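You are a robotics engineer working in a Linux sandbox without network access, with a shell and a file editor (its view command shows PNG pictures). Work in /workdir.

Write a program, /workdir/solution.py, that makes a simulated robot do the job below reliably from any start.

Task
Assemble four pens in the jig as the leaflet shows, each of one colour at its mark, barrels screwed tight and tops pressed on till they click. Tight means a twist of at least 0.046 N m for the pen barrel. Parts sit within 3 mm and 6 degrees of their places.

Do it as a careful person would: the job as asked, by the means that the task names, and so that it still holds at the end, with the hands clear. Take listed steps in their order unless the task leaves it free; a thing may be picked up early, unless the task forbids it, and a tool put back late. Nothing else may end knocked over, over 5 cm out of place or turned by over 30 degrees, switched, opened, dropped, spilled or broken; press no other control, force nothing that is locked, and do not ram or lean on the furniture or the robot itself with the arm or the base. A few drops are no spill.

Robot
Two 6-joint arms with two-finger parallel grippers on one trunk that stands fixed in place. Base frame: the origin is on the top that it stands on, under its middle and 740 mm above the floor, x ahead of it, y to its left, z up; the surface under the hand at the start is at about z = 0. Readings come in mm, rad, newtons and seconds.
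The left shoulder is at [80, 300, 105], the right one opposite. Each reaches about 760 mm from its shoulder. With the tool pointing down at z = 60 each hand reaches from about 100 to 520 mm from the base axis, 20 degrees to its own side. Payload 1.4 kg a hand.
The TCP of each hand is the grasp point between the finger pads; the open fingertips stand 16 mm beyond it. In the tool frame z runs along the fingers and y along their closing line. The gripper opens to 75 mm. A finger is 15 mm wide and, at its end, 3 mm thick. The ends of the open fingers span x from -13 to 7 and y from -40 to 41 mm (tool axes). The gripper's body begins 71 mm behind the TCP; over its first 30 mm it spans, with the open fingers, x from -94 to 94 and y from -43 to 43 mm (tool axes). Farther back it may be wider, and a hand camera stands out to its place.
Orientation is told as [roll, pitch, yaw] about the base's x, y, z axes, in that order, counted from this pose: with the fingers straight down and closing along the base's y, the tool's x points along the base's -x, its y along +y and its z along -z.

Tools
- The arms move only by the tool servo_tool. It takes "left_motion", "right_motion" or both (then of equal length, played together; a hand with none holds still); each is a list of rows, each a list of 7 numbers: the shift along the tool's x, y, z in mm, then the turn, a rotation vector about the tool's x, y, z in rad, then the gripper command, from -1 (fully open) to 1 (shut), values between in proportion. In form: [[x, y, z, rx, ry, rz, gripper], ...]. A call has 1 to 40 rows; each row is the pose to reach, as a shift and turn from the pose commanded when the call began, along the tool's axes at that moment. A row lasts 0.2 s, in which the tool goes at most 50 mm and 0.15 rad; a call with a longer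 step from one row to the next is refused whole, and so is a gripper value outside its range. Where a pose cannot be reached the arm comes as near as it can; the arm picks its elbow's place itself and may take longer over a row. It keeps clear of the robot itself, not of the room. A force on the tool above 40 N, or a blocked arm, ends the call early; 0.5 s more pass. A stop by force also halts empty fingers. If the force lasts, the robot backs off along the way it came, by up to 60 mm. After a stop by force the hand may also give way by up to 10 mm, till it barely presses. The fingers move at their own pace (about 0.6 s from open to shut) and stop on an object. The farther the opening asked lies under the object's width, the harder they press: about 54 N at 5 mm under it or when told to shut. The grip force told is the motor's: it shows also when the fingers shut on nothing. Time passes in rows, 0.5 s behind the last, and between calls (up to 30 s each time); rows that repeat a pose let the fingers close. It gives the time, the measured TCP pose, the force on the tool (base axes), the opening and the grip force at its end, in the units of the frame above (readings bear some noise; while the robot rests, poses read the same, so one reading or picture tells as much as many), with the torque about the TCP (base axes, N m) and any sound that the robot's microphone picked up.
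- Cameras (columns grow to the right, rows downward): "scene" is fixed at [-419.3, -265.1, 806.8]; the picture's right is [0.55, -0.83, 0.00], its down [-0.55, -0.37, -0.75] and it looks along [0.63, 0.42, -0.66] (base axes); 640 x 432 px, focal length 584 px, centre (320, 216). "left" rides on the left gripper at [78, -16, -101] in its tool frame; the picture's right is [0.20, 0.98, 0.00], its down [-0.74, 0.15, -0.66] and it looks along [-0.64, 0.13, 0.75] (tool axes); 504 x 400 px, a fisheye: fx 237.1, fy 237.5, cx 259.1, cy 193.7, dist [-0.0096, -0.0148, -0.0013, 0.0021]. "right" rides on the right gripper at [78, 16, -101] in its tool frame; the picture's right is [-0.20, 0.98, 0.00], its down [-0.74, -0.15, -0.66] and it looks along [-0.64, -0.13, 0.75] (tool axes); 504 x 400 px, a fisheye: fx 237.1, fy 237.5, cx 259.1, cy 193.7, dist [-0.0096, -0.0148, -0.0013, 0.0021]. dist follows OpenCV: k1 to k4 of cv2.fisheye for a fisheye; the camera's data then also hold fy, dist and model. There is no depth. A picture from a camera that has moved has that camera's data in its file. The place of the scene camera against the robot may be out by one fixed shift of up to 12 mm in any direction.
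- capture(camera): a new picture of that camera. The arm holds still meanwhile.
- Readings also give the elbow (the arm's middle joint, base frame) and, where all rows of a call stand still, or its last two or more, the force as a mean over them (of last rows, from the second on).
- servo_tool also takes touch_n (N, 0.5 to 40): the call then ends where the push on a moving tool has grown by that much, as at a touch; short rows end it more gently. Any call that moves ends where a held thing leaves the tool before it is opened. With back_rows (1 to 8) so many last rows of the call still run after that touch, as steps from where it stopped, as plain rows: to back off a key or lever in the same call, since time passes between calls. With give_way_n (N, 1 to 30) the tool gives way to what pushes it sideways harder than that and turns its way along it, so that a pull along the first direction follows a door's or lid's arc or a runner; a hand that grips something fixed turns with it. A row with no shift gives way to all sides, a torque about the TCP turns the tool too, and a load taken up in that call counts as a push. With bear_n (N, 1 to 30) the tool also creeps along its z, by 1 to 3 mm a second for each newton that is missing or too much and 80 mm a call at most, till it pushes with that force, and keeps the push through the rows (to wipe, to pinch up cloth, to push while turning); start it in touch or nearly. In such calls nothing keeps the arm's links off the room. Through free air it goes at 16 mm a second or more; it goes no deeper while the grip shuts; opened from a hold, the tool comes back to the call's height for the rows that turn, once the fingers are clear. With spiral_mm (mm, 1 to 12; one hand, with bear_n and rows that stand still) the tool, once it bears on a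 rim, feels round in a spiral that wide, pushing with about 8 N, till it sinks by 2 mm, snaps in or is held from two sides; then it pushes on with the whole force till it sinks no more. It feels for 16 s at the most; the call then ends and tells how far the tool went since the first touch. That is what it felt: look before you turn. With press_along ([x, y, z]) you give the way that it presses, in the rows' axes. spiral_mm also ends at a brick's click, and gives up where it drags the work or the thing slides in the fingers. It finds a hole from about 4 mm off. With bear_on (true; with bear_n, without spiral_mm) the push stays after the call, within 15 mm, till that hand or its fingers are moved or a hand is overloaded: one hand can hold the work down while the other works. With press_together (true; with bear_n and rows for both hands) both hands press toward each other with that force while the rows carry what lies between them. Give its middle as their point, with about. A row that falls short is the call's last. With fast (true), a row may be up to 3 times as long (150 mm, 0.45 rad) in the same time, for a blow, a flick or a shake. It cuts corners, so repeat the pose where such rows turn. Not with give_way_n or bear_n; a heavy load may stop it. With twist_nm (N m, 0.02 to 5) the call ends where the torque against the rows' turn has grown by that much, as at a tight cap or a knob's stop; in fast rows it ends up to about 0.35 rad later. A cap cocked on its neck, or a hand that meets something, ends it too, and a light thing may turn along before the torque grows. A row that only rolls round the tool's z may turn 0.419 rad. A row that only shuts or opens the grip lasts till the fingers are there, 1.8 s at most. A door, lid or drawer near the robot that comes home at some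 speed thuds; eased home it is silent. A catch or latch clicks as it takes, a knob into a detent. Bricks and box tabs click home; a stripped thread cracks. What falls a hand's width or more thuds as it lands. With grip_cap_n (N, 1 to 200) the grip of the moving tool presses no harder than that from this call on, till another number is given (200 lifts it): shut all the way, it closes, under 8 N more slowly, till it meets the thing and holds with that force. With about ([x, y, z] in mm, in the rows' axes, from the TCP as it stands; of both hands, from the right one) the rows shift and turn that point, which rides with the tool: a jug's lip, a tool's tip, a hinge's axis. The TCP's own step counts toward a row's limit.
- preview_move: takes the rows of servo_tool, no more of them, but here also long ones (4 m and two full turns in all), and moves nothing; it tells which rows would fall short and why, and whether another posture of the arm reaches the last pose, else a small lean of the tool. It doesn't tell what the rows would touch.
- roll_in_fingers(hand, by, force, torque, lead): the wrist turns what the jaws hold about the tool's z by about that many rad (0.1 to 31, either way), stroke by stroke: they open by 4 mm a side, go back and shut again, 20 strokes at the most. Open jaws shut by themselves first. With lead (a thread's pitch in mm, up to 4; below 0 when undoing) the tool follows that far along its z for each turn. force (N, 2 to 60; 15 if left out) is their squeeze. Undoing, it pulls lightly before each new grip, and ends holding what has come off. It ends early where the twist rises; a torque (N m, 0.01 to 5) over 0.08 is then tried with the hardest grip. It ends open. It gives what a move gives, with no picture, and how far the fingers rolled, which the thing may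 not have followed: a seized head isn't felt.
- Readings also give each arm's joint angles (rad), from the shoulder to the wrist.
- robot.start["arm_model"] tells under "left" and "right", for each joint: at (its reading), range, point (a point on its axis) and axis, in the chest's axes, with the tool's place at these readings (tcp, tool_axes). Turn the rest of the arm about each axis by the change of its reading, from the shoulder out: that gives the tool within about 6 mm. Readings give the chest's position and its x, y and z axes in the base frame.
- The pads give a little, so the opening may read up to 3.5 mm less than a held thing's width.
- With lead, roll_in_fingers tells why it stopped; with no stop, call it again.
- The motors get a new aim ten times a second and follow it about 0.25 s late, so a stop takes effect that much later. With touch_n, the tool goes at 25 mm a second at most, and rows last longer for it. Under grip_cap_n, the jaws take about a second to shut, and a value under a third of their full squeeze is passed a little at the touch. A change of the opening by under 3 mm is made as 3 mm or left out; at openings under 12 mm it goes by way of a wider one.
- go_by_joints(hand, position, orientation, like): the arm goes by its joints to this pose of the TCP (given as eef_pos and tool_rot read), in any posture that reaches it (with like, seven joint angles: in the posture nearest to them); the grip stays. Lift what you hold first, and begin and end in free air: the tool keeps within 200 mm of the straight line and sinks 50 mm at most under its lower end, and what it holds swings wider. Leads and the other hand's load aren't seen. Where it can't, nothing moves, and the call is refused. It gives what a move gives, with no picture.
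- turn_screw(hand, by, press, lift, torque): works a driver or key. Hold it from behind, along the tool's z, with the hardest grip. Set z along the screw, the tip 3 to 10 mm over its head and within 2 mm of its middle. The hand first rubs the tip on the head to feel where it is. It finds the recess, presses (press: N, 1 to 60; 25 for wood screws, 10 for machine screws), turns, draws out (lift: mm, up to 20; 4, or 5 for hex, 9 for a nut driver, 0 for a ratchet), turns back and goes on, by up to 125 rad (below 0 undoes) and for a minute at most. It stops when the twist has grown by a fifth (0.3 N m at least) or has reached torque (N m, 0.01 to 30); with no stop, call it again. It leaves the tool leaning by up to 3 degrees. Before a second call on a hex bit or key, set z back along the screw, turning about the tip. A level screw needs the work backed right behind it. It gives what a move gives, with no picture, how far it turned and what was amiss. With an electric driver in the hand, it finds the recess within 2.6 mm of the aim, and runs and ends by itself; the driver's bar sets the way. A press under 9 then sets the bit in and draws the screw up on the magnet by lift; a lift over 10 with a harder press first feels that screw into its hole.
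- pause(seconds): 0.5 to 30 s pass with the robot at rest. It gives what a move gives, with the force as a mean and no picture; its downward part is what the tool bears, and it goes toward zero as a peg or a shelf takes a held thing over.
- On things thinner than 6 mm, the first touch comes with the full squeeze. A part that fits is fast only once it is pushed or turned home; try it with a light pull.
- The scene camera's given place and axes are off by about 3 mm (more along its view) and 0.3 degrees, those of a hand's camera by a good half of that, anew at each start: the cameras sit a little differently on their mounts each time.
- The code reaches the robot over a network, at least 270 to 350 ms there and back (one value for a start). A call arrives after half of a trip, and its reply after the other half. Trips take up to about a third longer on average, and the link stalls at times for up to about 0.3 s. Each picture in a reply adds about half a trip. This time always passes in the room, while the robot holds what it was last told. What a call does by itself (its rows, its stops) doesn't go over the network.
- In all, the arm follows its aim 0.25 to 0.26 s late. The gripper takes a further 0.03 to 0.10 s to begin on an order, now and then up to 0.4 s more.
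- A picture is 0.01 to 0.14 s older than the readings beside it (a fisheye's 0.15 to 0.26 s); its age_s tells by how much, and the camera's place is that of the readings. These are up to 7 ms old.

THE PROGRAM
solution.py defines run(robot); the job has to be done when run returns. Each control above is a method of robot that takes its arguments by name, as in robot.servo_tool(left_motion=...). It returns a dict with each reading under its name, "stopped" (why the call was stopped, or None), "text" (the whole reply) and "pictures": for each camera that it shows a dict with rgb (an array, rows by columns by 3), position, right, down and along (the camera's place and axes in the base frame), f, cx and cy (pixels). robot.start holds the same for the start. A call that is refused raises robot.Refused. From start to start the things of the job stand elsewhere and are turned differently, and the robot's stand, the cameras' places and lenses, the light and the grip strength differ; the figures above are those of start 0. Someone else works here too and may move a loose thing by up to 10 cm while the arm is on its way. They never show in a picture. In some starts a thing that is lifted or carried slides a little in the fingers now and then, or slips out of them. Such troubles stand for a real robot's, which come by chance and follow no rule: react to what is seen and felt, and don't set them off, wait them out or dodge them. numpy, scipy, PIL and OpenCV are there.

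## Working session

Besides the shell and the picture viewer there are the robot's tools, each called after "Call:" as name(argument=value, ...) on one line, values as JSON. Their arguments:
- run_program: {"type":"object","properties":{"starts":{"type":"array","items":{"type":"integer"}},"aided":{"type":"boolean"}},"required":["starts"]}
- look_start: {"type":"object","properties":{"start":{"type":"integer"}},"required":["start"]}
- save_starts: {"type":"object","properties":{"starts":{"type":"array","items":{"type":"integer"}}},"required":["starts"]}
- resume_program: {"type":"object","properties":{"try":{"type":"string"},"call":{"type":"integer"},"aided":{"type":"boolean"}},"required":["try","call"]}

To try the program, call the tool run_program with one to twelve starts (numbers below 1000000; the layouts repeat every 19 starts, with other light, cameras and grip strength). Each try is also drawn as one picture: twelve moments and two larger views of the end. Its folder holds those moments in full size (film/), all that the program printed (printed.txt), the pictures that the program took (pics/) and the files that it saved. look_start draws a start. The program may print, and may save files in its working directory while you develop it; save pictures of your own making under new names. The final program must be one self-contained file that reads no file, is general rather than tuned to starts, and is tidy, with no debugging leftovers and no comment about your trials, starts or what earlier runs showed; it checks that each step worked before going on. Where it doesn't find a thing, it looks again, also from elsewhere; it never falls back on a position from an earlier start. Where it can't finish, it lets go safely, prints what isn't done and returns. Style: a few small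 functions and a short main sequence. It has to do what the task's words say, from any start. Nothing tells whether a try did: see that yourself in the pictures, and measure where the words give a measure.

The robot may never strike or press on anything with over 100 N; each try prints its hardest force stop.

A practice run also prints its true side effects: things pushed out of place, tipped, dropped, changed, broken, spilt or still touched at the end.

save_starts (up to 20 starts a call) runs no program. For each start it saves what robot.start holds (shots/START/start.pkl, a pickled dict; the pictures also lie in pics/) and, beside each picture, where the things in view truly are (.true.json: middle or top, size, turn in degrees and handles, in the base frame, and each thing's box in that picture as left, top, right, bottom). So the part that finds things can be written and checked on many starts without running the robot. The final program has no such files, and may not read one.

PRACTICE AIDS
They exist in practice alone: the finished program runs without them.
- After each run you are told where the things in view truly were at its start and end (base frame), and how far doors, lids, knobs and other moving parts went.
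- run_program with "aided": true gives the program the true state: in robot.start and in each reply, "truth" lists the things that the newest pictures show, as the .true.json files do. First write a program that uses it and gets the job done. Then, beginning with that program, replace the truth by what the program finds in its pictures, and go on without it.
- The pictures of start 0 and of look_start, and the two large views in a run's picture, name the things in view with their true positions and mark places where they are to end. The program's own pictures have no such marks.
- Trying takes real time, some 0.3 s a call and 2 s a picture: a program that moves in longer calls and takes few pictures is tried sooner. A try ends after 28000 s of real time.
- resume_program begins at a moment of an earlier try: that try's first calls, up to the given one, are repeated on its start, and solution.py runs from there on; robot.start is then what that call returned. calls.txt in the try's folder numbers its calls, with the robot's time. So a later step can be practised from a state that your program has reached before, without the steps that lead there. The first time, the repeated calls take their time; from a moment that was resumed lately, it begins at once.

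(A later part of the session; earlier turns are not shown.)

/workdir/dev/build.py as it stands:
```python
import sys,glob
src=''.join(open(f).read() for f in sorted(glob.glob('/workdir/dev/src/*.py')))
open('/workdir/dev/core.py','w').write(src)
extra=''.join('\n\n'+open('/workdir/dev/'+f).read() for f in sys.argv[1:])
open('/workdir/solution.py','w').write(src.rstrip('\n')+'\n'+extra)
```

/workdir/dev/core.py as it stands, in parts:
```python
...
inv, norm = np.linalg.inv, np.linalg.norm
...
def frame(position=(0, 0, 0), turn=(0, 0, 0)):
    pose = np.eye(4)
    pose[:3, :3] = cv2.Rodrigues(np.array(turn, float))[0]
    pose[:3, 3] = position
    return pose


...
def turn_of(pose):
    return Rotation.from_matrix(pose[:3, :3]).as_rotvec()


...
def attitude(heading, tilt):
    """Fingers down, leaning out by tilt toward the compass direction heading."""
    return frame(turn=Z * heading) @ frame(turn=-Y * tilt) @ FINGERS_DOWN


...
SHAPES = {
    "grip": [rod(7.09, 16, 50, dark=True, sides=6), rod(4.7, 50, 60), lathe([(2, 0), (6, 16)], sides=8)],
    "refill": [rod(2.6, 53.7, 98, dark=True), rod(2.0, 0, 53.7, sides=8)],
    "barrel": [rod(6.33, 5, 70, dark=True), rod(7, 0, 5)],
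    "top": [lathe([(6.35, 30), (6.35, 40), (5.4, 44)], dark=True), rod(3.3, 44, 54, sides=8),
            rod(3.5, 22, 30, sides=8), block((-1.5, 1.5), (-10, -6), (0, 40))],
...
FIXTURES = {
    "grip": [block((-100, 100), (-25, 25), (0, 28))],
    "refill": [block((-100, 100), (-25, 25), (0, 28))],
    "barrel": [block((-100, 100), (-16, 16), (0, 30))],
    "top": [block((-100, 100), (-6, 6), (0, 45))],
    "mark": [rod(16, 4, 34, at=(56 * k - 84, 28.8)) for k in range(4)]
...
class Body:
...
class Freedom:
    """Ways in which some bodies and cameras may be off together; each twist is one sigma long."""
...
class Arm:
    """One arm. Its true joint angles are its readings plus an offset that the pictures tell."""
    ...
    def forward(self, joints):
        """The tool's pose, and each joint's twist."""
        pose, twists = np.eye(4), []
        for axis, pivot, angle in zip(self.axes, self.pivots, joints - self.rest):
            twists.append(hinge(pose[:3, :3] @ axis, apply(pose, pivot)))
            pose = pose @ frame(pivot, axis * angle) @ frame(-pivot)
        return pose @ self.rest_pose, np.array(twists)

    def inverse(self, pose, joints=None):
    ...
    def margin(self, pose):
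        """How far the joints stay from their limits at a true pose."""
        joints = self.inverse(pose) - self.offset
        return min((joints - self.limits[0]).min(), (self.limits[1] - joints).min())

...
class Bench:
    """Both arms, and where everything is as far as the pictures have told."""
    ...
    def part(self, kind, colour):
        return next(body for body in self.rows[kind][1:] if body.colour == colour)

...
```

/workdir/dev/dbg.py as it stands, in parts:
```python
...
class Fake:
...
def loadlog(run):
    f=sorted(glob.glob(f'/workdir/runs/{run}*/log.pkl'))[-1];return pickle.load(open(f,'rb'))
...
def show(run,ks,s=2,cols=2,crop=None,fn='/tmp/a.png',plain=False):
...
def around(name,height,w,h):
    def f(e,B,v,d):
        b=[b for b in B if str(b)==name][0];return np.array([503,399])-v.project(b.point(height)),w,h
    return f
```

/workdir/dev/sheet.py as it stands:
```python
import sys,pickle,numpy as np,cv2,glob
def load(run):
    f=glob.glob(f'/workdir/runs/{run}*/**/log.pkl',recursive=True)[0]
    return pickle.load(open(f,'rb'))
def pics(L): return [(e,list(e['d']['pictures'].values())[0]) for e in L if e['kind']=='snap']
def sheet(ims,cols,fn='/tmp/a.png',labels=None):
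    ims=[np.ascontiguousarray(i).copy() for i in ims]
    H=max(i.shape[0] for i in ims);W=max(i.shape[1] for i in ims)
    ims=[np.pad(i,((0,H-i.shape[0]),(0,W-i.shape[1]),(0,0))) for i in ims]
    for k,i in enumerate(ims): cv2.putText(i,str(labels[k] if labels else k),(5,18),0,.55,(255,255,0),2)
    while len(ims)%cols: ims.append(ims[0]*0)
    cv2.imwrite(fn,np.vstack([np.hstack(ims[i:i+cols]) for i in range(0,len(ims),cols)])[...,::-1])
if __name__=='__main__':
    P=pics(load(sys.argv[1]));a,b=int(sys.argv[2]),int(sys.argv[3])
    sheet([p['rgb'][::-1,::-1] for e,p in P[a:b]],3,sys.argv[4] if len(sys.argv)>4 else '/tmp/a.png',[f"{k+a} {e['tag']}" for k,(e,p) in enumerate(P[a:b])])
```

```bash
cd /workdir/runs; head -14 013_start2/printed.txt | cut -c1-200; grep -n "blue refill" 013_start2/printed.txt; sed -n '/INSERT blue refill/,$p' 013_start2/printed.txt | head -42 | cut -c1-230
```

```text
mark [260.03 -32.28] -90.1 ['blue', 'red', 'green', 'black'] 
grip [339.43 153.36] -0.2 ['red', 'black', 'blue', 'green'] [ 7.   11.06 52.04  8.14]
refill [339.18 213.  ] -0.3 ['green', 'blue', 'black', 'red'] 
top [ 339.   -282.99] -0.1 ['blue', 'green', 'red', 'black'] 
barrel [ 338.9  -212.69] -0.2 ['black', 'red', 'green', 'blue'] 
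left [ 12.54   2.86 -12.3  -23.44  27.25  53.57]
right [-26.48  -0.2    0.96 -11.58 -12.41  -6.8 ]
left [  9.34   1.31 -14.36 -23.62  21.97  49.33]
right [-30.81  -0.06  -2.5  -15.27 -15.91 -12.73]
left [  7.82  16.71 -22.53 -20.43  15.21  51.16]
right [-29.97   6.09  -9.52 -18.16 -28.86  -9.31]
mount [-1.7  -0.72  1.8 ]
mount [-0.03  0.81  0.61]
PICK black grip call 14 robot None real 45
133:PICK blue refill call 188 robot 512.0 real 370
139:INSERT blue refill call 196 robot 532.8 real 381
INSERT blue refill call 196 robot 532.8 real 381
  look 44 call 203 sup 48/1620 miss [-2.78 -1.37 10.08] lean [0.01 0.01] hold [ 0.46 -0.14  0.31] [-0.17 -0.01] pen [0.16 0.57] foot 74.1 TRUE ([277.0, 53.0, 123.0], -110.0, 1, [74.0, 172.0])
    settle [-1.09  0.25 -1.22] [ 1.31 -2.03  7.6  -2.81 -0.84  1.  ]
    settle [-0.5   0.06  0.3 ] [ 1.55 -0.58 -0.44  1.78  0.7  -1.72]
  look 45 call 207 sup 49/1622 miss [-0.28  0.48  5.37] lean [ 0. -0.] hold [ 0.46 -0.15  0.28] [-0.17 -0.01] pen [0.17 0.44] foot 69.4 TRUE ([280.0, 54.0, 118.0], -109.0, 1, [69.0, 167.0])
  lower 54 left -1.1 off [0.01 0.65] F [4.6, -4.8, 2.6] w 4.8
  lower 32 left -3.6 off [-0.35  0.99] F [1.8, -2.0, -0.2] w 4.8
  lower 14 left 3.7 off [0.25 0.84] F [0.4, 0.6, 1.7] w 4.8
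  look 46 call 212 sup 46/1600 miss [  0.36   0.16 -45.93] lean [-0.01  0.  ] hold [ 0.3  -0.08  0.38] [-0.17 -0.01] pen [-0.22  0.83] foot 18.1 TRUE ([280.0, 55.0, 67.0], -110.0, 0, [18.0, 116.0])
    grip (36,) 35.7 0.0
PICK blue barrel call 214 robot 575.6 real 415
  plan right tilt 19 heading 40
  look 47 call 218 sup 64/232 miss [ 9.56 -1.88 33.18] foot 3.0 lean [-0.  0.] off [-20.  11. -18.  -4. -18.  -1.] TRUE ([405.0, -210.0, 38.0], -90.0, 0, [3.0, 73.0])
    settle [-0.53 -0.19 -1.58] [-0.56  3.74  1.04  0.71 -1.4  -2.58]
  look 48 call 220 sup 63/211 miss [-1.02  0.32 -1.22] foot 3.0 lean [ 0. -0.] off [-22.  12. -21.  -2. -18.  -1.] TRUE ([405.0, -210.0, 38.0], -90.0, 0, [3.0, 73.0])
    grip (0, 25) 12.6 24.1
INSERT blue barrel call 222 robot 595.6 real 427
  look 49 call 230 sup 79/997 miss [-6.14 -5.51  8.33] lean [0.03 0.04] hold [ 0.02  0.14 -1.86] [-0.36 -0.  ] pen [1.59 0.43] foot 124.3 TRUE ([276.0, 51.0, 153.0], -72.0, 3, [118.0, 189.0])
    settle [0.43 0.63 0.63] [ 0.75  2.52 -6.07  1.62  2.44  1.76]
  look 50 call 233 sup 89/997 miss [-4.11 -1.45  5.4 ] lean [-0.01 -0.01] hold [ 0.28  0.15 -2.08] [-0.35 -0.  ] pen [5.81 2.91] foot 121.2 TRUE ([281.0, 56.0, 151.0], -73.0, 0, [116.0, 186.0])
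    settle [0.18 0.08 1.3 ] [ 0.51  2.74 -9.61  6.29  2.31  1.48]
  look 51 call 236 sup 94/1010 miss [0.35 0.47 6.74] lean [ 0. -0.] hold [ 0.1   0.13 -1.92] [-0.35 -0.  ] pen [5.88 2.86] foot 122.5 TRUE ([286.0, 58.0, 152.0], -74.0, 1, [117.0, 187.0])
  lower 106 left -5.1 off [-0.92 -0.85] F [3.5, 4.5, 3.3] w 12.9
  lower 73 left -2.6 off [-1.27 -1.6 ] F [2.2, 3.8, 1.5] w 12.9
  lower 55 left 14.2 off [-0.44  0.41] F [-5.2, -8.7, 1.1] w 12.9
  look 52 call 246 sup 97/1021 miss [ 0.03 -1.31 11.69] lean [0.   0.01] hold [ 0.22  0.15 -2.02] [-0.35 -0.  ] pen [6.42 2.26] foot 127.4 TRUE ([286.0, 56.0, 157.0], -73.0, 1, [122.0, 192.0])
    settle [ 0.59 -0.44 -2.96] [-0.99  7.09 -0.01  2.48  2.02  0.47]
  look 53 call 249 sup 91/1009 miss [0.   0.08 2.02] lean [0.   0.01] hold [ 0.24  0.16 -2.02] [-0.35 -0.  ] pen [6.49 1.45] foot 117.8 TRUE ([286.0, 57.0, 147.0], -74.0, 1, [112.0, 182.0])
  lower 106 left -4.9 off [-0.27 -0.11] F [2.3, 4.3, 1.8] w 12.9
  lower 73 left -3.1 off [ 0.48 -0.82] F [0.4, 0.3, -1.2] w 12.6
  lower 55 left 13.8 off [1.34 1.11] F [-5.0, -5.8, 0.7] w 12.6
  look 54 call 259 sup 98/1022 miss [-1.36 -3.21  9.16] lean [0.02 0.03] hold [ 0.34  0.14 -2.18] [-0.38 -0.  ] pen [6.37 2.08] foot 124.9 TRUE ([285.0, 55.0, 154.0], -77.0, 3, [119.0, 190.0])
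    settle [-0.44  0.46 -1.94] [ 1.85  6.47 -2.93  3.52  0.98 -0.05]
  look 55 call 262 sup 96/1008 miss [-0.07  2.26  2.78] lean [0.   0.01] hold [ 0.45  0.14 -2.17] [-0.38 -0.  ] pen [ 6.33 -0.2 ] foot 118.6 TRUE ([286.0, 57.0, 148.0], -77.0, 1, [113.0, 184.0])
    settle [-0.03 -1.3  -1.26] [-1.7  -1.97  7.21 -0.89 -0.05  0.12]
    settle [ 0.3  -0.11 -0.97] [-0.35  1.75  0.98 -0.37  1.1   0.45]
  look 56 call 266 sup 99/1016 miss [1.25 1.63 4.21] lean [-0.01 -0.01] hold [ 0.44  0.14 -2.15] [-0.37 -0.  ] pen [ 5.76 -1.42] foot 120.0 TRUE ([286.0, 55.0, 149.0], -77.0, 1, [113.0, 184.0])
    settle [ 0.54 -0.32 -2.  ] [-1.24  0.13  7.66 -5.18  0.47 -0.57]
  look 57 call 269 sup 98/1025 miss [ 0.82 -0.37  3.13] lean [-0.  0.] hold [ 0.51  0.16 -2.2 ] [-0.37 -0.  ] pen [ 5.79 -1.67] foot 118.9 TRUE ([286.0, 53.0, 148.0], -78.0, 1, [112.0, 183.0])
  lower 106 left -3.5 off [-0.04  0.18] F [3.2, 3.7, 2.6] w 12.6
  lower 73 left -1.8 off [-0.51 -0.49] F [2.7, 4.5, 1.3] w 12.6
  lower 55 left 14.9 off [-0.48  1.66] F [-1.9, -4.0, 3.4] w 12.6
```

```bash
cd /workdir/runs; head -14 013_start6/printed.txt | cut -c1-200;  sed -n '/PICK blue barrel/,$p' 013_start6/printed.txt | head -32 | cut -c1-230; head -16 013_start3/printed.txt | cut -c1-200
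```

```text
mark [254.95 105.68] -93.0 ['blue', 'red', 'green', 'black'] 
top [ 320.88 -148.44] -3.2 ['blue', 'green', 'red', 'black'] 
refill [346.55 346.11] -3.3 ['green', 'blue', 'black', 'red'] 
grip [343.04 286.2 ] -3.0 ['red', 'black', 'blue', 'green'] [ 6.83 22.33 52.71 25.85]
barrel [324.4  -78.28] -3.1 ['black', 'red', 'green', 'blue'] 
left [ 47.63   2.18 -14.08 -40.88 -34.32 -16.97]
right [-51.05   1.83  19.73  77.31  34.76 -29.48]
left [ 50.36  -0.64 -13.77 -41.36 -35.07 -17.69]
right [-41.68  -1.95  16.47  79.59  37.03 -27.53]
left [ 49.14  -5.65 -10.41 -46.15 -38.56 -18.52]
right [-44.99  -4.38  17.05  72.94  26.76 -26.22]
left [ 45.43   1.5  -13.69 -43.34 -39.25 -21.64]
right [-50.91  -1.33  17.57  75.42  31.91 -32.51]
left [ 47.97  -0.82 -11.18 -42.78 -33.   -18.1 ]
PICK blue barrel call 205 robot 541.7 real 397
  plan left tilt 19 heading -40
  look 43 call 210 sup 67/202 miss [ 5.83  2.71 31.15] foot 3.0 lean [-0. -0.] off [ 49.   1.   0. -49. -32. -23.] TRUE ([405.0, -60.0, 38.0], -90.0, 0, [3.0, 73.0])
    settle [-0.11  1.26 -4.57] [-0.58 10.43 -2.37  4.57  2.01 -2.84]
  look 44 call 212 sup 66/222 miss [-0.95 -1.9  -3.57] foot 3.0 lean [-0.  0.] off [ 45.  -1.   2. -56. -37. -23.] TRUE ([405.0, -60.0, 38.0], -90.0, 0, [3.0, 73.0])
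    settle [ 0.24 -0.34  0.05] [  0.69   7.1  -13.37   8.75   1.88   0.19]
  look 45 call 214 sup 66/220 miss [ 0.36  0.51 -0.22] foot 3.0 lean [0. 0.] off [ 45.  -1.   4. -57. -37. -23.] TRUE ([405.0, -60.0, 38.0], -90.0, 0, [3.0, 73.0])
    grip (0, 25) 12.7 23.8
INSERT blue barrel call 216 robot 578.1 real 418
  look 46 call 222 sup 106/1692 miss [-2.61  0.56 14.26] lean [-0.01 -0.  ] hold [ 0.28  0.01 -0.08] [-0.33  0.  ] pen [1.22 2.29] foot 130.2 TRUE ([279.0, 206.0, 165.0], -75.0, 1, [130.0, 200.0])
    settle [-0.24  0.16  0.79] [-2.2  -3.29 -0.13  0.15 -2.96  0.51]
  look 47 call 225 sup 107/1683 miss [-0.73 -0.79  5.96] lean [-0.  0.] hold [ 0.45  0.   -0.21] [-0.32  0.  ] pen [1.18 1.97] foot 121.9 TRUE ([281.0, 205.0, 156.0], -75.0, 0, [121.0, 191.0])
  lower 106 left 0.2 off [-1.19 -0.01] F [-1.5, 0.2, -1.5] w 12.7
  lower 73 left -1.3 off [-1.02  0.34] F [0.6, -0.4, 0.5] w 12.7
  lower 55 left 9.3 off [ 1.33 -1.71] F [-3.6, 2.0, 4.6] w 12.7
  look 48 call 232 sup 104/1567 miss [ -0.26   0.76 -56.46] lean [ 0.01 -0.  ] hold [ 0.47 -0.03 -0.22] [-0.34  0.  ] pen [ 0.21 -0.84] foot 59.5 TRUE ([280.0, 204.0, 94.0], -69.0, 0, [59.0, 129.0])
    grip (36,) 35.8 0.0
PICK red barrel call 234 robot 627.2 real 464
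  plan right tilt 26 heading 40
  look 49 call 237 sup 64/776 miss [13.82  1.04 29.54] foot 3.0 lean [ 0. -0.] off [-53.   3.  20.  76.  32. -37.] TRUE ([305.0, -60.0, 38.0], -90.0, 0, [3.0, 73.0])
    settle [-0.37 -1.1  -0.05] [-0.47 -0.03 -0.99  5.62  2.14 -0.88]
  look 50 call 239 sup 57/692 miss [ 0.43  1.04 -0.44] foot 3.0 lean [ 0. -0.] off [-55.   9.  14.  75.  30. -40.] TRUE ([305.0, -60.0, 38.0], -90.0, 0, [3.0, 73.0])
    grip (0, 25) 12.7 25.5
INSERT red barrel call 241 robot 645.7 real 476
  look 51 call 249 sup 82/1199 miss [ -4.47 -11.09  -2.98] lean [0.01 0.03] hold [ 1.1   0.1  -1.04] [-0.42  0.  ] pen [-0.14  3.58] foot 113.0 TRUE ([276.0, 139.0, 147.0], -68.0, 2, [112.0, 183.0])
solution.py:506: RuntimeWarning: invalid value encountered in divide
  return list(path + 0.75 * abs(FRICTION) * np.clip(steps / pace * 10, -1, 1))
TIMES {'servo_tool': [172, 364.43290090560913, 2141], 'capture': [77, 73.0606107711792, 0]} total 493.2533977031708 cpu 52.109821923
Traceback (most recent call last):
mark [152.29  21.95] -88.5 ['blue', 'red', 'green', 'black'] 
grip [226.01 208.72] 1.5 ['red', 'black', 'blue', 'green'] [ 8.83 32.71  0.8  21.52]
barrel [ 235.98 -155.85] 1.4 ['black', 'red', 'green', 'blue'] 
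top [ 237.85 -226.01] 1.3 ['blue', 'green', 'red', 'black'] 
refill [224.77 268.99] 1.6 ['green', 'blue', 'black', 'red'] 
left [-6.97 -7.7   5.77 23.63 19.36 27.38]
right [ 34.78  18.87 -14.74 -18.14  25.65 -74.79]
left [ 1.03 -9.14  0.25 29.49 21.21 34.48]
right [ 39.74  14.16  -8.74 -26.44  21.58 -69.45]
left [  0.66 -17.61   2.52  27.79  22.78  33.96]
right [ 36.87   4.63  -2.79 -29.61   1.68 -67.91]
mount [1.72 0.27 0.3 ]
mount [-0.75  0.77 -1.21]
PICK black grip call 14 robot None real 47
  plan left tilt 6 heading -27
  look 1 call 17 sup 32/751 miss [ 1.83  1.36 32.22] foot 3.0 lean [-0. -0.] off [ -7. -13.   7.  19.  15.  25.] TRUE ([205.0, 205.0, 33.0], -60.0, 0, [3.0, 63.0])
```

```bash
cd /workdir/dev; python3 -c "
from dbg import *
show('013_start1',[47,49,56,59],s=4,cols=4,crop=around('blue grip',80,110,170))
"
```

```text
(no output)
```

View /tmp/a.png

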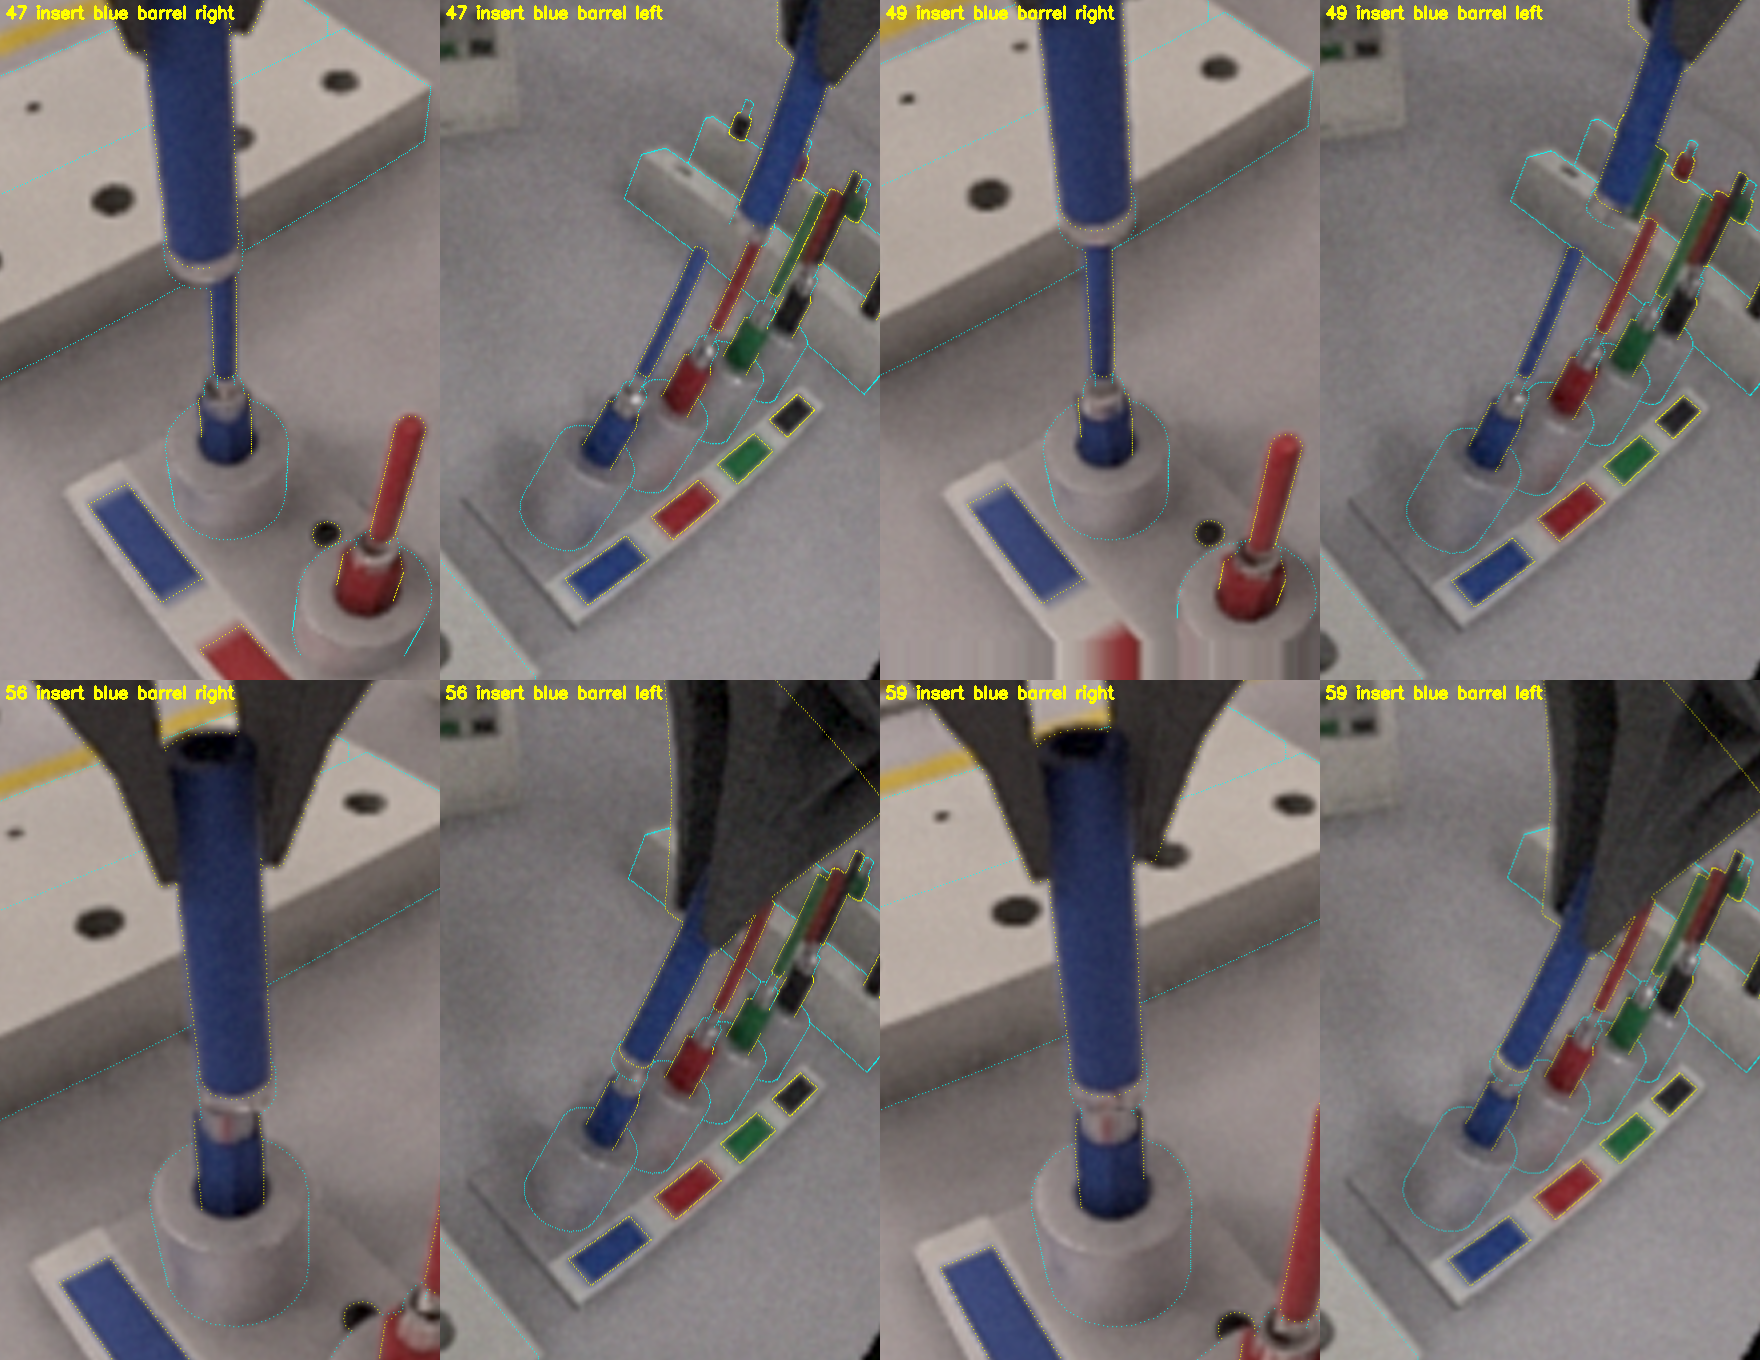

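```bash
cd /workdir/dev; python3 -c "
from dbg import *
show('013_start2',[49,51],s=2,cols=2)
"
```

```text
(no output)
```

View /tmp/a.png

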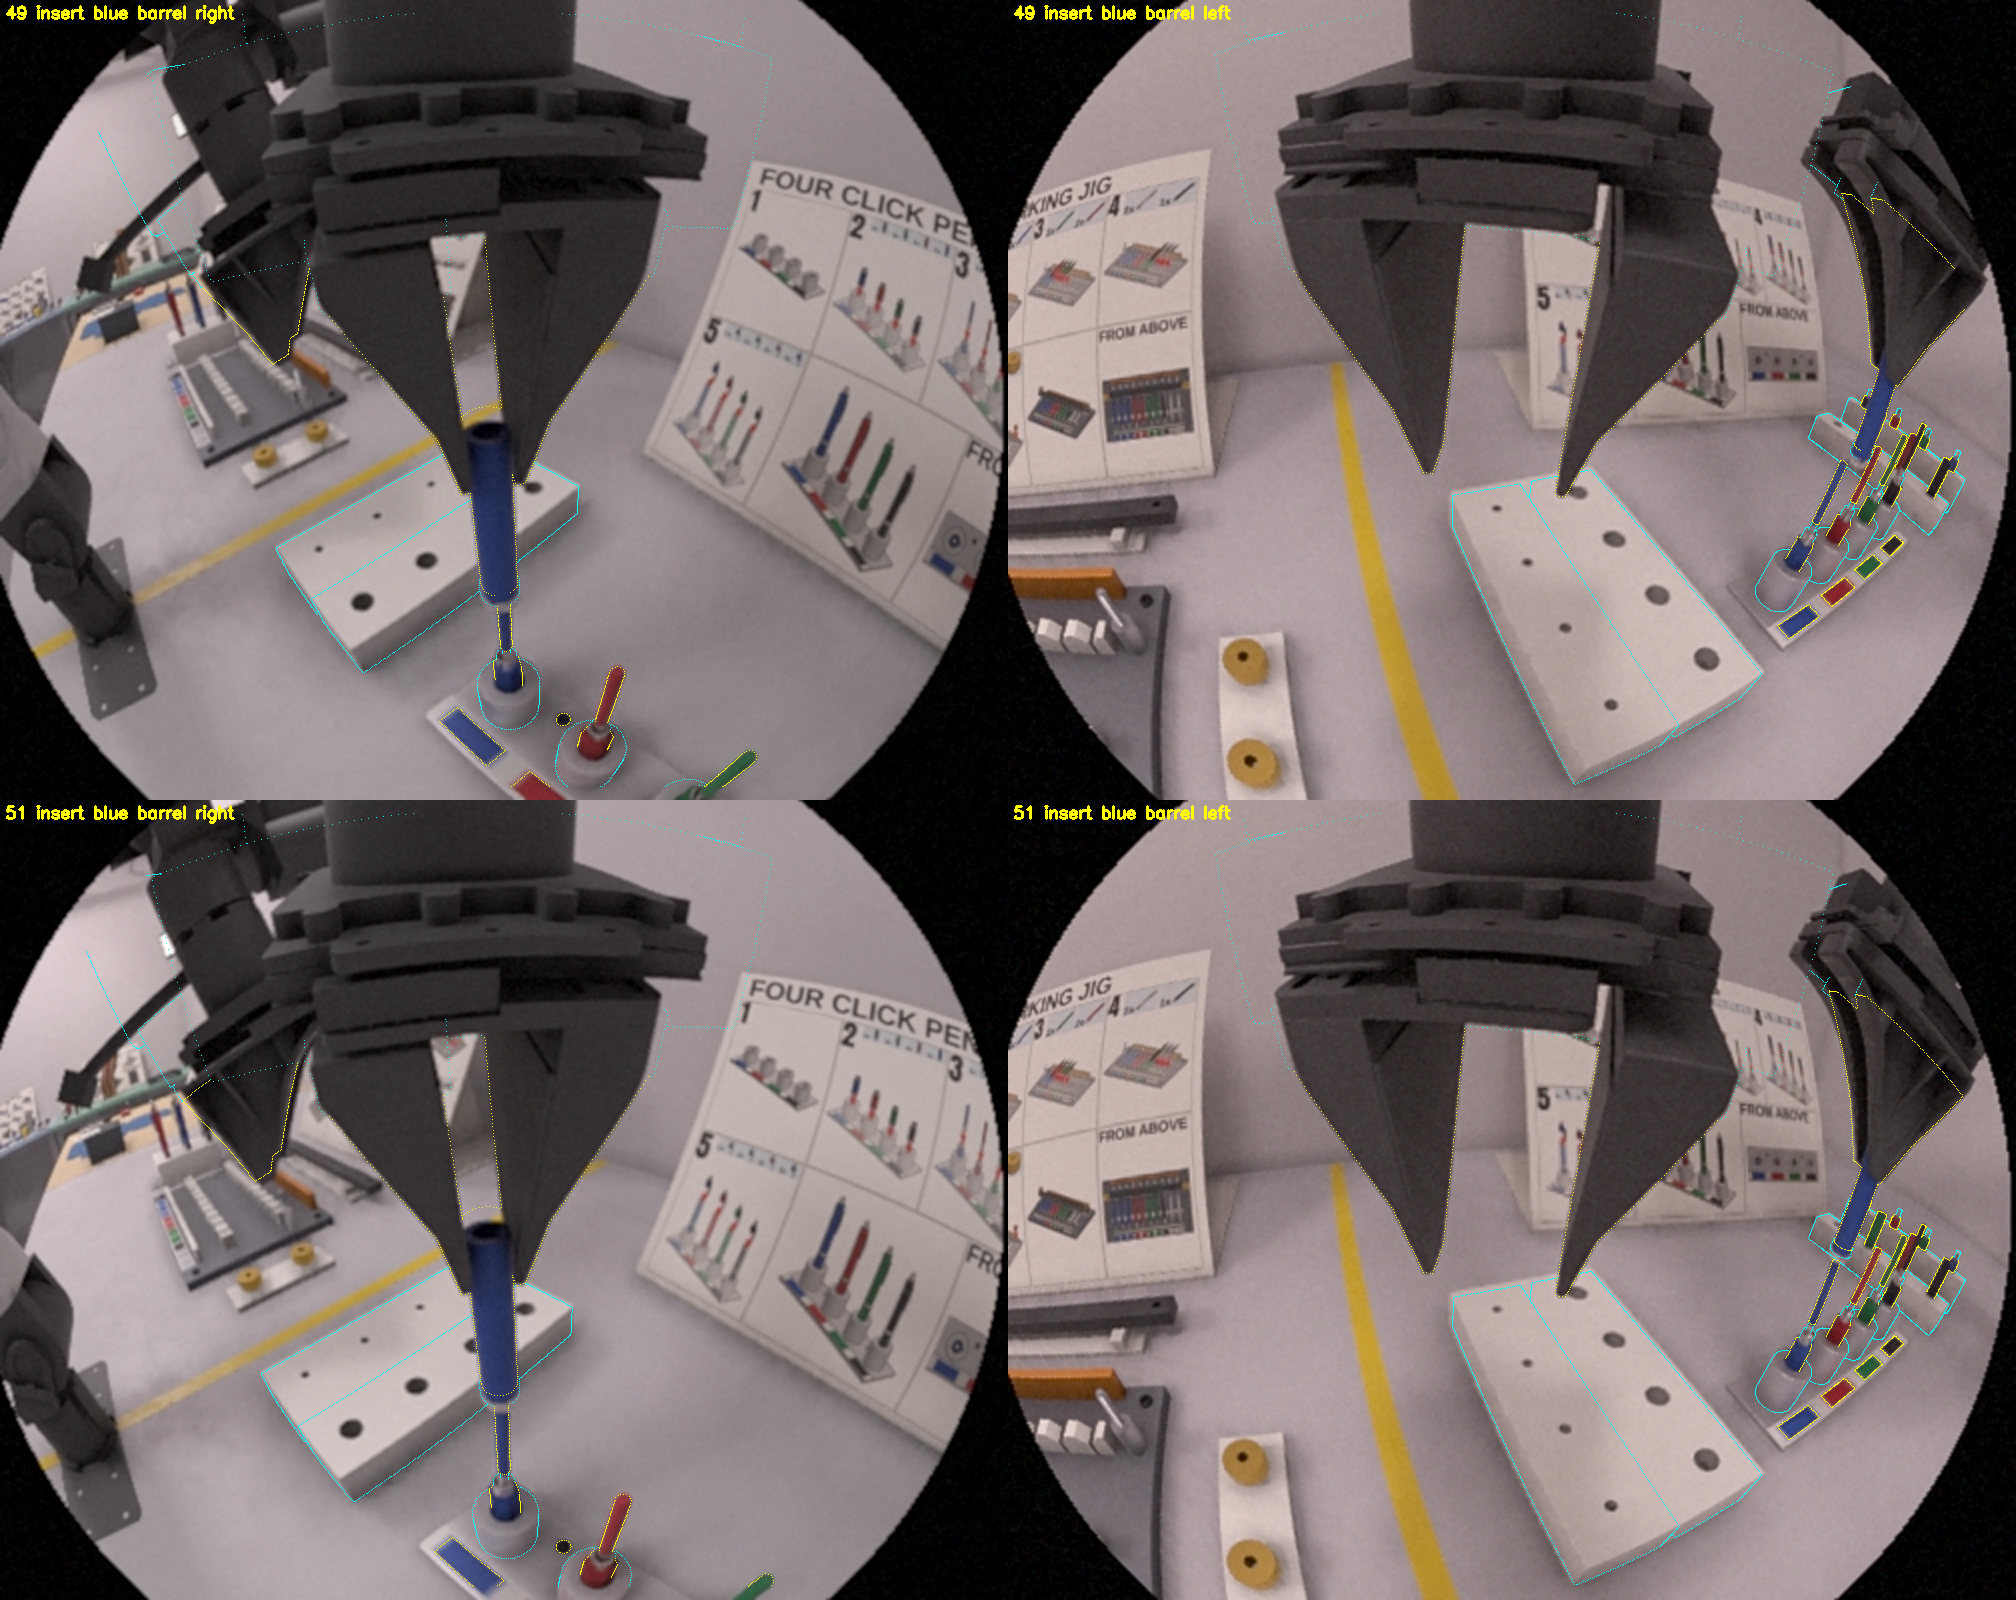

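```bash
cd /workdir/dev; grep -l preview *.py; grep -h -A3 "preview" p*.py e*.py | head -30; cat dry.py; cat ed.py; python3 - <<'E'
import pickle
s=pickle.load(open('/workdir/shots/0/start.pkl','rb'))
print(s['arm_model']['left'])
E
```

```text
"""Kinematic dry run: row limits, reach, rough clearances."""
import sys,pickle,collections
import core
from core import *
np.set_printoptions(suppress=True,linewidth=200,precision=1)
S=pickle.load(open('/workdir/shots/0/start.pkl','rb'))
class Dry:
    Refused=RuntimeError
    def __init__(s):
        s.start=S;s.r={k:v for k,v in S.items() if k!='pictures'};s.t=0;s.n=0;s.pics=0;s.near={}
    def servo_tool(s,**kw):
        side='left' if 'left_motion' in kw else 'right';rows=np.array(kw[side+'_motion']);arm=s.b.arms[side=='right'];k=3 if kw.get('fast') else 1
        assert len(rows)<=40
        prev=np.eye(4);q=arm.joints
        for r in rows:
            p=frame(r[:3],r[3:6]);d=inv(prev)@p;prev=p
            assert norm(d[:3,3])<=50*k and norm(turn_of(d))<=0.15*k,(norm(d[:3,3]),norm(turn_of(d)))
            P=arm.command@p;q=arm.inverse(P,q)
            m=min((q-arm.limits[0]).min(),(arm.limits[1]-q).min())
            s.note('limit',m*1000,side)
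            s.note('hands',norm((P-s.b.other(arm).pose)[:3,3]),side)
            if not getattr(s,'pressing',0): s.clear(arm,P)
        if getattr(s,'pressing',0): P=arm.pose;q=arm.joints
        s.t+=len(rows)*.2+.8;s.n+=1
        J=np.zeros(7);J[arm.used]=q
        part=s.part
        s.r.update({side+'_eef_pos':P[:3,3],side+'_tool_rot':Rotation.from_matrix((P@inv(FINGERS_DOWN))[:3,:3]).as_euler('xyz'),side+'_joint angles':J,
            side+'_grip_width':arm.opening or RECIPES[part.kind].width,side+'_ft_torque':[0,0,0.2*(arm.opening==0)],'stopped':None,'text':'heard: snap'})
        return dict(s.r)
    def note(s,k,v,w):
        if v<s.near.get(k,(1e9,))[0]: s.near[k]=(round(float(v),1),w,str(s.part))
    def clear(s,arm,P):
        pts=[np.vstack([so.points,(so.points[:,None]+so.points[None]).reshape(-1,3)/2]) for so in hand_shape(arm.opening or 12)]
        pts=apply(P,np.vstack(pts+[[[78,0,-101],[94,20,-90],[94,-20,-90]]]))
        s.note('reachx',1000-(pts[:,0]-0.3*pts[:,2]).max()+s.dx,arm.side)
        if arm.held: pts=np.vstack([pts,apply(P@arm.hold,[[0,0,0],[0,0,20]])]) if min(norm((P@arm.hold)[:2,3]-x) for x in (s.src,s.b.socket(arm.held.colour)[:2,3]))>12 else pts
        for b in s.b.landmarks:
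            if b is s.part or b.kind=='mark' or (b.colour==getattr(s.part,'colour',0) and b in s.b.pens[b.colour]): continue
            if norm((b.pose-P)[:2,3])>220: continue
            L=apply(inv(b.pose),pts)
            for so in b.solids: s.note('gap '+b.kind,(L@so.planes[:,:3].T+so.planes[:,3]).max(1).min(),(arm.side,str(P[:3,3]),str(b.pose[:3,3]),bool(arm.held)))
def survey(b):
    R.b=b;R.part=None
    for x,y,z,h in VIEWPOINTS:
        for arm in b.arms: b.go(arm,frame((x,y*arm.outward,z))@attitude(h*arm.outward,0.2))
    R.t=0
    rng=np.random.default_rng(seed)
    for kind,x,y,a in (('grip',280,205,0),('refill',280,265,0),('barrel',280,-160,0),('top',280,-230,0),('mark',201.2,20,-np.pi/2)):
        b.rows[kind]=make_row(kind,frame((x+dx+11,y+dy,0),Z*a),list(COLOURS) if kind=='mark' else list(rng.permutation(COLOURS)))
    for g in b.rows['grip'][1:]: g.pose=g.pose@frame(turn=Z*rng.uniform(0,1.05))
def look(b,arms,*a,**k):
    R.pics+=len(arms);b.support=collections.defaultdict(lambda:50);b.views=[]
    for arm in arms:
        if arm.held: arm.held.pose=arm.pose@arm.hold
    return True
Bench.survey=survey;Bench.look=look
def wrapf(name,f):
    g=getattr(core,name)
    def h(*a,**k): f(*a,**k);return g(*a,**k)
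    setattr(core,name,h)
def setp(b,p): R.part=p;R.src=p.pose[:2,3].copy()
wrapf('pick',setp);wrapf('screw',lambda b,c:setp(b,b.pens[c][2]))
_p=Arm.press
def press(a,*x): R.pressing=1;_p(a,*x);R.pressing=0
Arm.press=press
_l=core.lower
def lower(b,arm,part,h,*a,**k): return _l(b,arm,part,max(h,RECIPES[part.kind].seat+RECIPES[part.kind].nose),*a,**k)
core.lower=lower
_g=core.plan_grasp
def pg(b,p):
    r=_g(b,p);R.plans.append(f"{r[0].side[0]}{np.degrees(np.arccos(-r[1][2,2])):.0f}");return r
core.plan_grasp=pg
L=((0,0),(50,-50),(-50,0),(50,100),(50,0),(0,50))
for seed in map(int,sys.argv[1:]):
    dx,dy=L[seed%6];R=Dry();R.dx=dx;R.plans=[]
    try: core.run(R)
    except Exception as e:
        import traceback;traceback.print_exc()
    print((dx,dy),'time',round(R.t),'calls',R.n,'pics',R.pics,' '.join(R.plans));print('   ',R.near,flush=True)
def sub(f,a,b):
    f='/workdir/dev/src/'+f
    s=open(f).read();assert s.count(a)==1,(f,a,s.count(a));open(f,'w').write(s.replace(a,b))
def cut(f,a,b,new):
    f='/workdir/dev/src/'+f
    s=open(f).read();i=s.index(a);j=s.index(b,i) if b else len(s);open(f,'w').write(s[:i]+new+s[j:])
{'at': [0.01065, 0.42953, 0.0, 1.33204, 1.3837, 1.55788, 0.01449], 'range': [[-2.58309, 3.01942], [-1.53589, 2.05949], [0.0, 0.0], [0.03491, 3.05433], [-1.53589, 1.53589], [0.03491, 3.10669], [-2.05949, 2.05949]], 'point': [[60.0, 300.0, -40.9], [80.0, 299.8, 0.0], [80.0, 299.8, 0.0], [189.9, 298.6, 240.1], [441.9, 295.9, 252.5], [481.1, 295.5, 178.4], [441.5, 295.5, 143.2]], 'axis': [[0.0, 0.0, -1.0], [0.0107, 0.9999, 0.0], [0.0, 0.0, 0.0], [0.0107, 0.9999, 0.0], [0.0107, 0.9999, 0.0], [0.9999, -0.0107, -0.0036], [0.0037, 0.0129, 0.9999]], 'slides': [False, False, False, False, False, False, False], 'tcp': [397.0, 293.6, 12.4], 'tool_axes': [[-1.0, -0.0038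, 0.0038], [-0.0039, 0.9999, -0.0129], [-0.0037, -0.0129, -0.9999]]}
```

```bash
cd /workdir/dev; cat > e8.py <<'E'
import re
def run(robot):
    out=open('probe.txt','w')
    for side in ('left',):
        arm=Arm(robot,side)
        base=arm.pivots[0]*(1,1,0)
        first=True
        for z,tilt,phi,d in itertools.product((45,90,170),(0.1,0.35),(-0.3,-0.8,-1.25),(-1.3,-0.9,-0.5,0,0.5,0.9,1.3)):
            u=np.array([np.cos(phi),np.sin(phi),0])
            def P(r): return frame(base+u*r+Z*z)@attitude(phi+d,tilt)
            q=arm.inverse(P(260))
            if not np.isfinite(q).all(): continue
            rs=260-6*np.arange(1,33)
            poses=[arm.forward(j)[0] for j in np.linspace(arm.joints,q,9)[1:]]+[P(r) for r in rs]
            rows=[np.r_[s[:3,3],turn_of(s),-1].tolist() for s in [inv(arm.command)@p for p in poses]]
            try: t=robot.preview_move(**{side+'_motion':rows})['text']
            except robot.Refused as e: t='REFUSED '+str(e)
            if first: print(t); first=False
            lim=next((r for r in rs if not arm.margin(P(r))>0),0)
            out.write(f"{z} {tilt} {phi} {d} lim {lim} | {t!r}\n")
E
python3 build.py e8.py
```

```text
(no output)
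```

Call:
run_program(starts=[0], aided=true)

```text
start 0: the program ran to its end; ended at 47 s after 126 calls; force stops 0; side effects: none; picture: runs/014_start0/film.png
truly, at the start (base frame, mm): pen grip middle [305.0, 205.0, 33.0], turned -90.0 degrees; ink refill middle [254.0, 264.0, 52.0], turned -90.0 degrees; pen grip middle [205.0, 205.0, 33.0], turned -80.0 degrees; ink refill middle [354.0, 264.0, 52.0], turned -90.0 degrees; pen grip middle [355.0, 205.0, 33.0], turned -70.0 degrees; pen grip middle [255.0, 205.0, 33.0], turned -60.0 degrees; ink refill middle [304.0, 264.0, 52.0], turned -90.0 degrees; pen barrel middle [355.0, -160.0, 38.0], turned -90.0 degrees; pen top middle [205.0, -232.0, 42.0], turned -90.0 degrees; pen barrel middle [255.0, -160.0, 38.0], turned -90.0 degrees; pen top middle [305.0, -232.0, 42.0], turned -90.0 degrees; pen barrel middle [305.0, -160.0, 38.0], turned -90.0 degrees; pen top middle [255.0, -232.0, 42.0], turned -90.0 degrees; pen barrel middle [205.0, -160.0, 38.0], turned -90.0 degrees; pen top middle [355.0, -232.0, 42.0], turned -90.0 degrees; large thumb nut middle [280.0, 430.0, 16.0], turned 90.0 degrees
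truly, at the end (base frame, mm): pen grip middle [305.0, 205.0, 33.0], turned -90.0 degrees; ink refill middle [254.0, 264.0, 52.0], turned -90.0 degrees; pen grip middle [205.0, 205.0, 33.0], turned -80.0 degrees; ink refill middle [354.0, 264.0, 52.0], turned -90.0 degrees; pen grip middle [355.0, 205.0, 33.0], turned -70.0 degrees; pen grip middle [255.0, 205.0, 33.0], turned -60.0 degrees; ink refill middle [304.0, 264.0, 52.0], turned -90.0 degrees; pen barrel middle [355.0, -160.0, 38.0], turned -90.0 degrees; pen top middle [205.0, -232.0, 42.0], turned -90.0 degrees; pen barrel middle [255.0, -160.0, 38.0], turned -90.0 degrees; pen top middle [305.0, -232.0, 42.0], turned -90.0 degrees; pen barrel middle [305.0, -160.0, 38.0], turned -90.0 degrees; pen top middle [255.0, -232.0, 42.0], turned -90.0 degrees; pen barrel middle [205.0, -160.0, 38.0], turned -90.0 degrees; pen top middle [355.0, -232.0, 42.0], turned -90.0 degrees; large thumb nut middle [280.0, 430.0, 16.0], turned 90.0 degrees
left hand would fall short: row 30, 31, 32, 33, 34, 35, 36, 37, 38, 39, 40 (row 30: the arm would meet the robot's body; short by 4.0 mm and 0.0 rad; no clear posture reaches the last pose from here)
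```

```bash
cd /workdir/runs/014_start0; python3 - <<'E'
import re,collections
T=collections.defaultdict(list)
for l in open('probe.txt'):
    h,t=l.split(' | ');z,tilt,phi,d,_,lim=h.split()
    m=re.search(r'\(row (\d+): ([^;]*)',t)
    T[z,tilt,phi].append(f"{260-6*(int(m[1])-8):4d}{'B' if 'body' in m[2] else 'A' if 'other' in m[2] else '?'}/{lim:3s}" if m else f"  ok /{lim:3s}")
    if m and 'body' not in m[2]: last=t
print('delta              -1.3     -0.9     -0.5     0        0.5      0.9      1.3')
for k,v in T.items(): print('%-4s %-5s %-6s'%k,' '.join(v))
print(last)
E
```

```text
delta              -1.3     -0.9     -0.5     0        0.5      0.9      1.3
45   0.1   -0.3    128B/0    116B/0    152B/0    158B/0     86B/0    110B/0    128B/0  
45   0.1   -0.8    128B/0    122B/0    152B/0    158B/0     86B/0    110B/0    128B/0  
45   0.1   -1.25   146B/0    146B/0    152B/0    158B/0     92B/0    116B/0    140B/0  
45   0.35  -0.3    134B/0    128B/0    170B/0    194B/0    110B/0    122B/0    134B/0  
45   0.35  -0.8    128B/0    128B/0    170B/0    194B/0    110B/0    128B/0    128B/0  
45   0.35  -1.25   146B/0    146B/0    170B/0    194B/0    110B/0    128B/0    146B/0  
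90   0.1   -0.3    110B/0     98B/0    116B/0    122B/0     80B/0    104B/0    110B/0  
90   0.1   -0.8    110B/0    104B/0    110B/0    122B/0     80B/0     98B/0    110B/0  
90   0.1   -1.25   110B/0    104B/0    110B/0    122B/0     80B/0     98B/0    110B/0  
90   0.35  -0.3    116B/68   110B/0    146B/0    164B/0     86B/0    104B/0    116B/68 
90   0.35  -0.8    116B/68   110B/0    146B/0    164B/0     80B/0    104B/0    116B/68 
90   0.35  -1.25   116B/68   110B/0    146B/0    164B/0     80B/0    104B/0    116B/68 
170  0.1   -0.3    158?/164  134?/134  116?/122  110?/110  116?/122  134?/134  158?/164
170  0.1   -0.8    158?/164  128?/134  116?/122  110?/110  116?/122  134?/134  158?/164
170  0.1   -1.25   158?/164  128?/134  116?/122  110?/110  116?/122  134?/134  158?/164
170  0.35  -0.3    164?/164  116?/116   86?/86    68?/74    86?/86   116?/116  164?/164
170  0.35  -0.8    158?/164  116?/116   86?/86    68?/74    86?/86   116?/116  164?/164
170  0.35  -1.25   164?/164  116?/116   86?/86    68?/74    86?/86   110?/116  164?/164
'left hand would fall short: row 24, 25, 26, 27, 28, 29, 30, 31, 32, 33, 34, 35, 36, 37, 38, 39, 40 (row 24: joint 4 at its end (1 is at the shoulder); short by 6.0 mm and 0.0 rad; no clear posture reaches the last pose from here)'
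```

```bash
cd /workdir/dev; cat > rp.py <<'E'
from dbg import *
import hookless
E
rm rp.py; cat >> dbg.py <<'E'

def bench_of(e):
    b = Bench.__new__(Bench); b.rows = {}
    for row, kind, c, p in e['bodies']:
        b.rows.setdefault(row, []).append(Body(kind, c, FIXTURES[row] if kind == 'fixture' else SHAPES[kind], p.copy()))
    b.pens = {c: [b.part(kind, c) for kind in pen] for c, pen in e['pens'].items()}
    b.wobbles = {}
    for c, fs in e['wobbles'].items():
        b.wobbles[c] = [Freedom(m, f[0].T) for m, f in zip((b.pens[c], b.pens[c][-1:]), fs)]
        for w, f in zip(b.wobbles[c], fs): w.amount = f[1].copy()
    b.arms = []
    import copy
    pics={v['side']:v['picture'] for v in e['views']}
    for d in e['arms']:
        a = Arm.__new__(Arm); vars(a).update(copy.deepcopy(d)); a.robot = Fake(None); a.reply = {}
        a.robot.capture=lambda camera:{'pictures':{camera:pics[camera]}}
        a.held = next((x for x in b.bodies if str(x) == d['held']), None); b.arms.append(a)
    b.eyes=[b.arms[v['side']=='right'] for v in e['views']]
    return b
E
python3 -c "
from dbg import *
L=loadlog('013_start1')['log']
show(L,[3,9,14,19,25,30,35,40],s=4,cols=6,crop=(252,250,80,130))
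"
```

```text
(no output)
```

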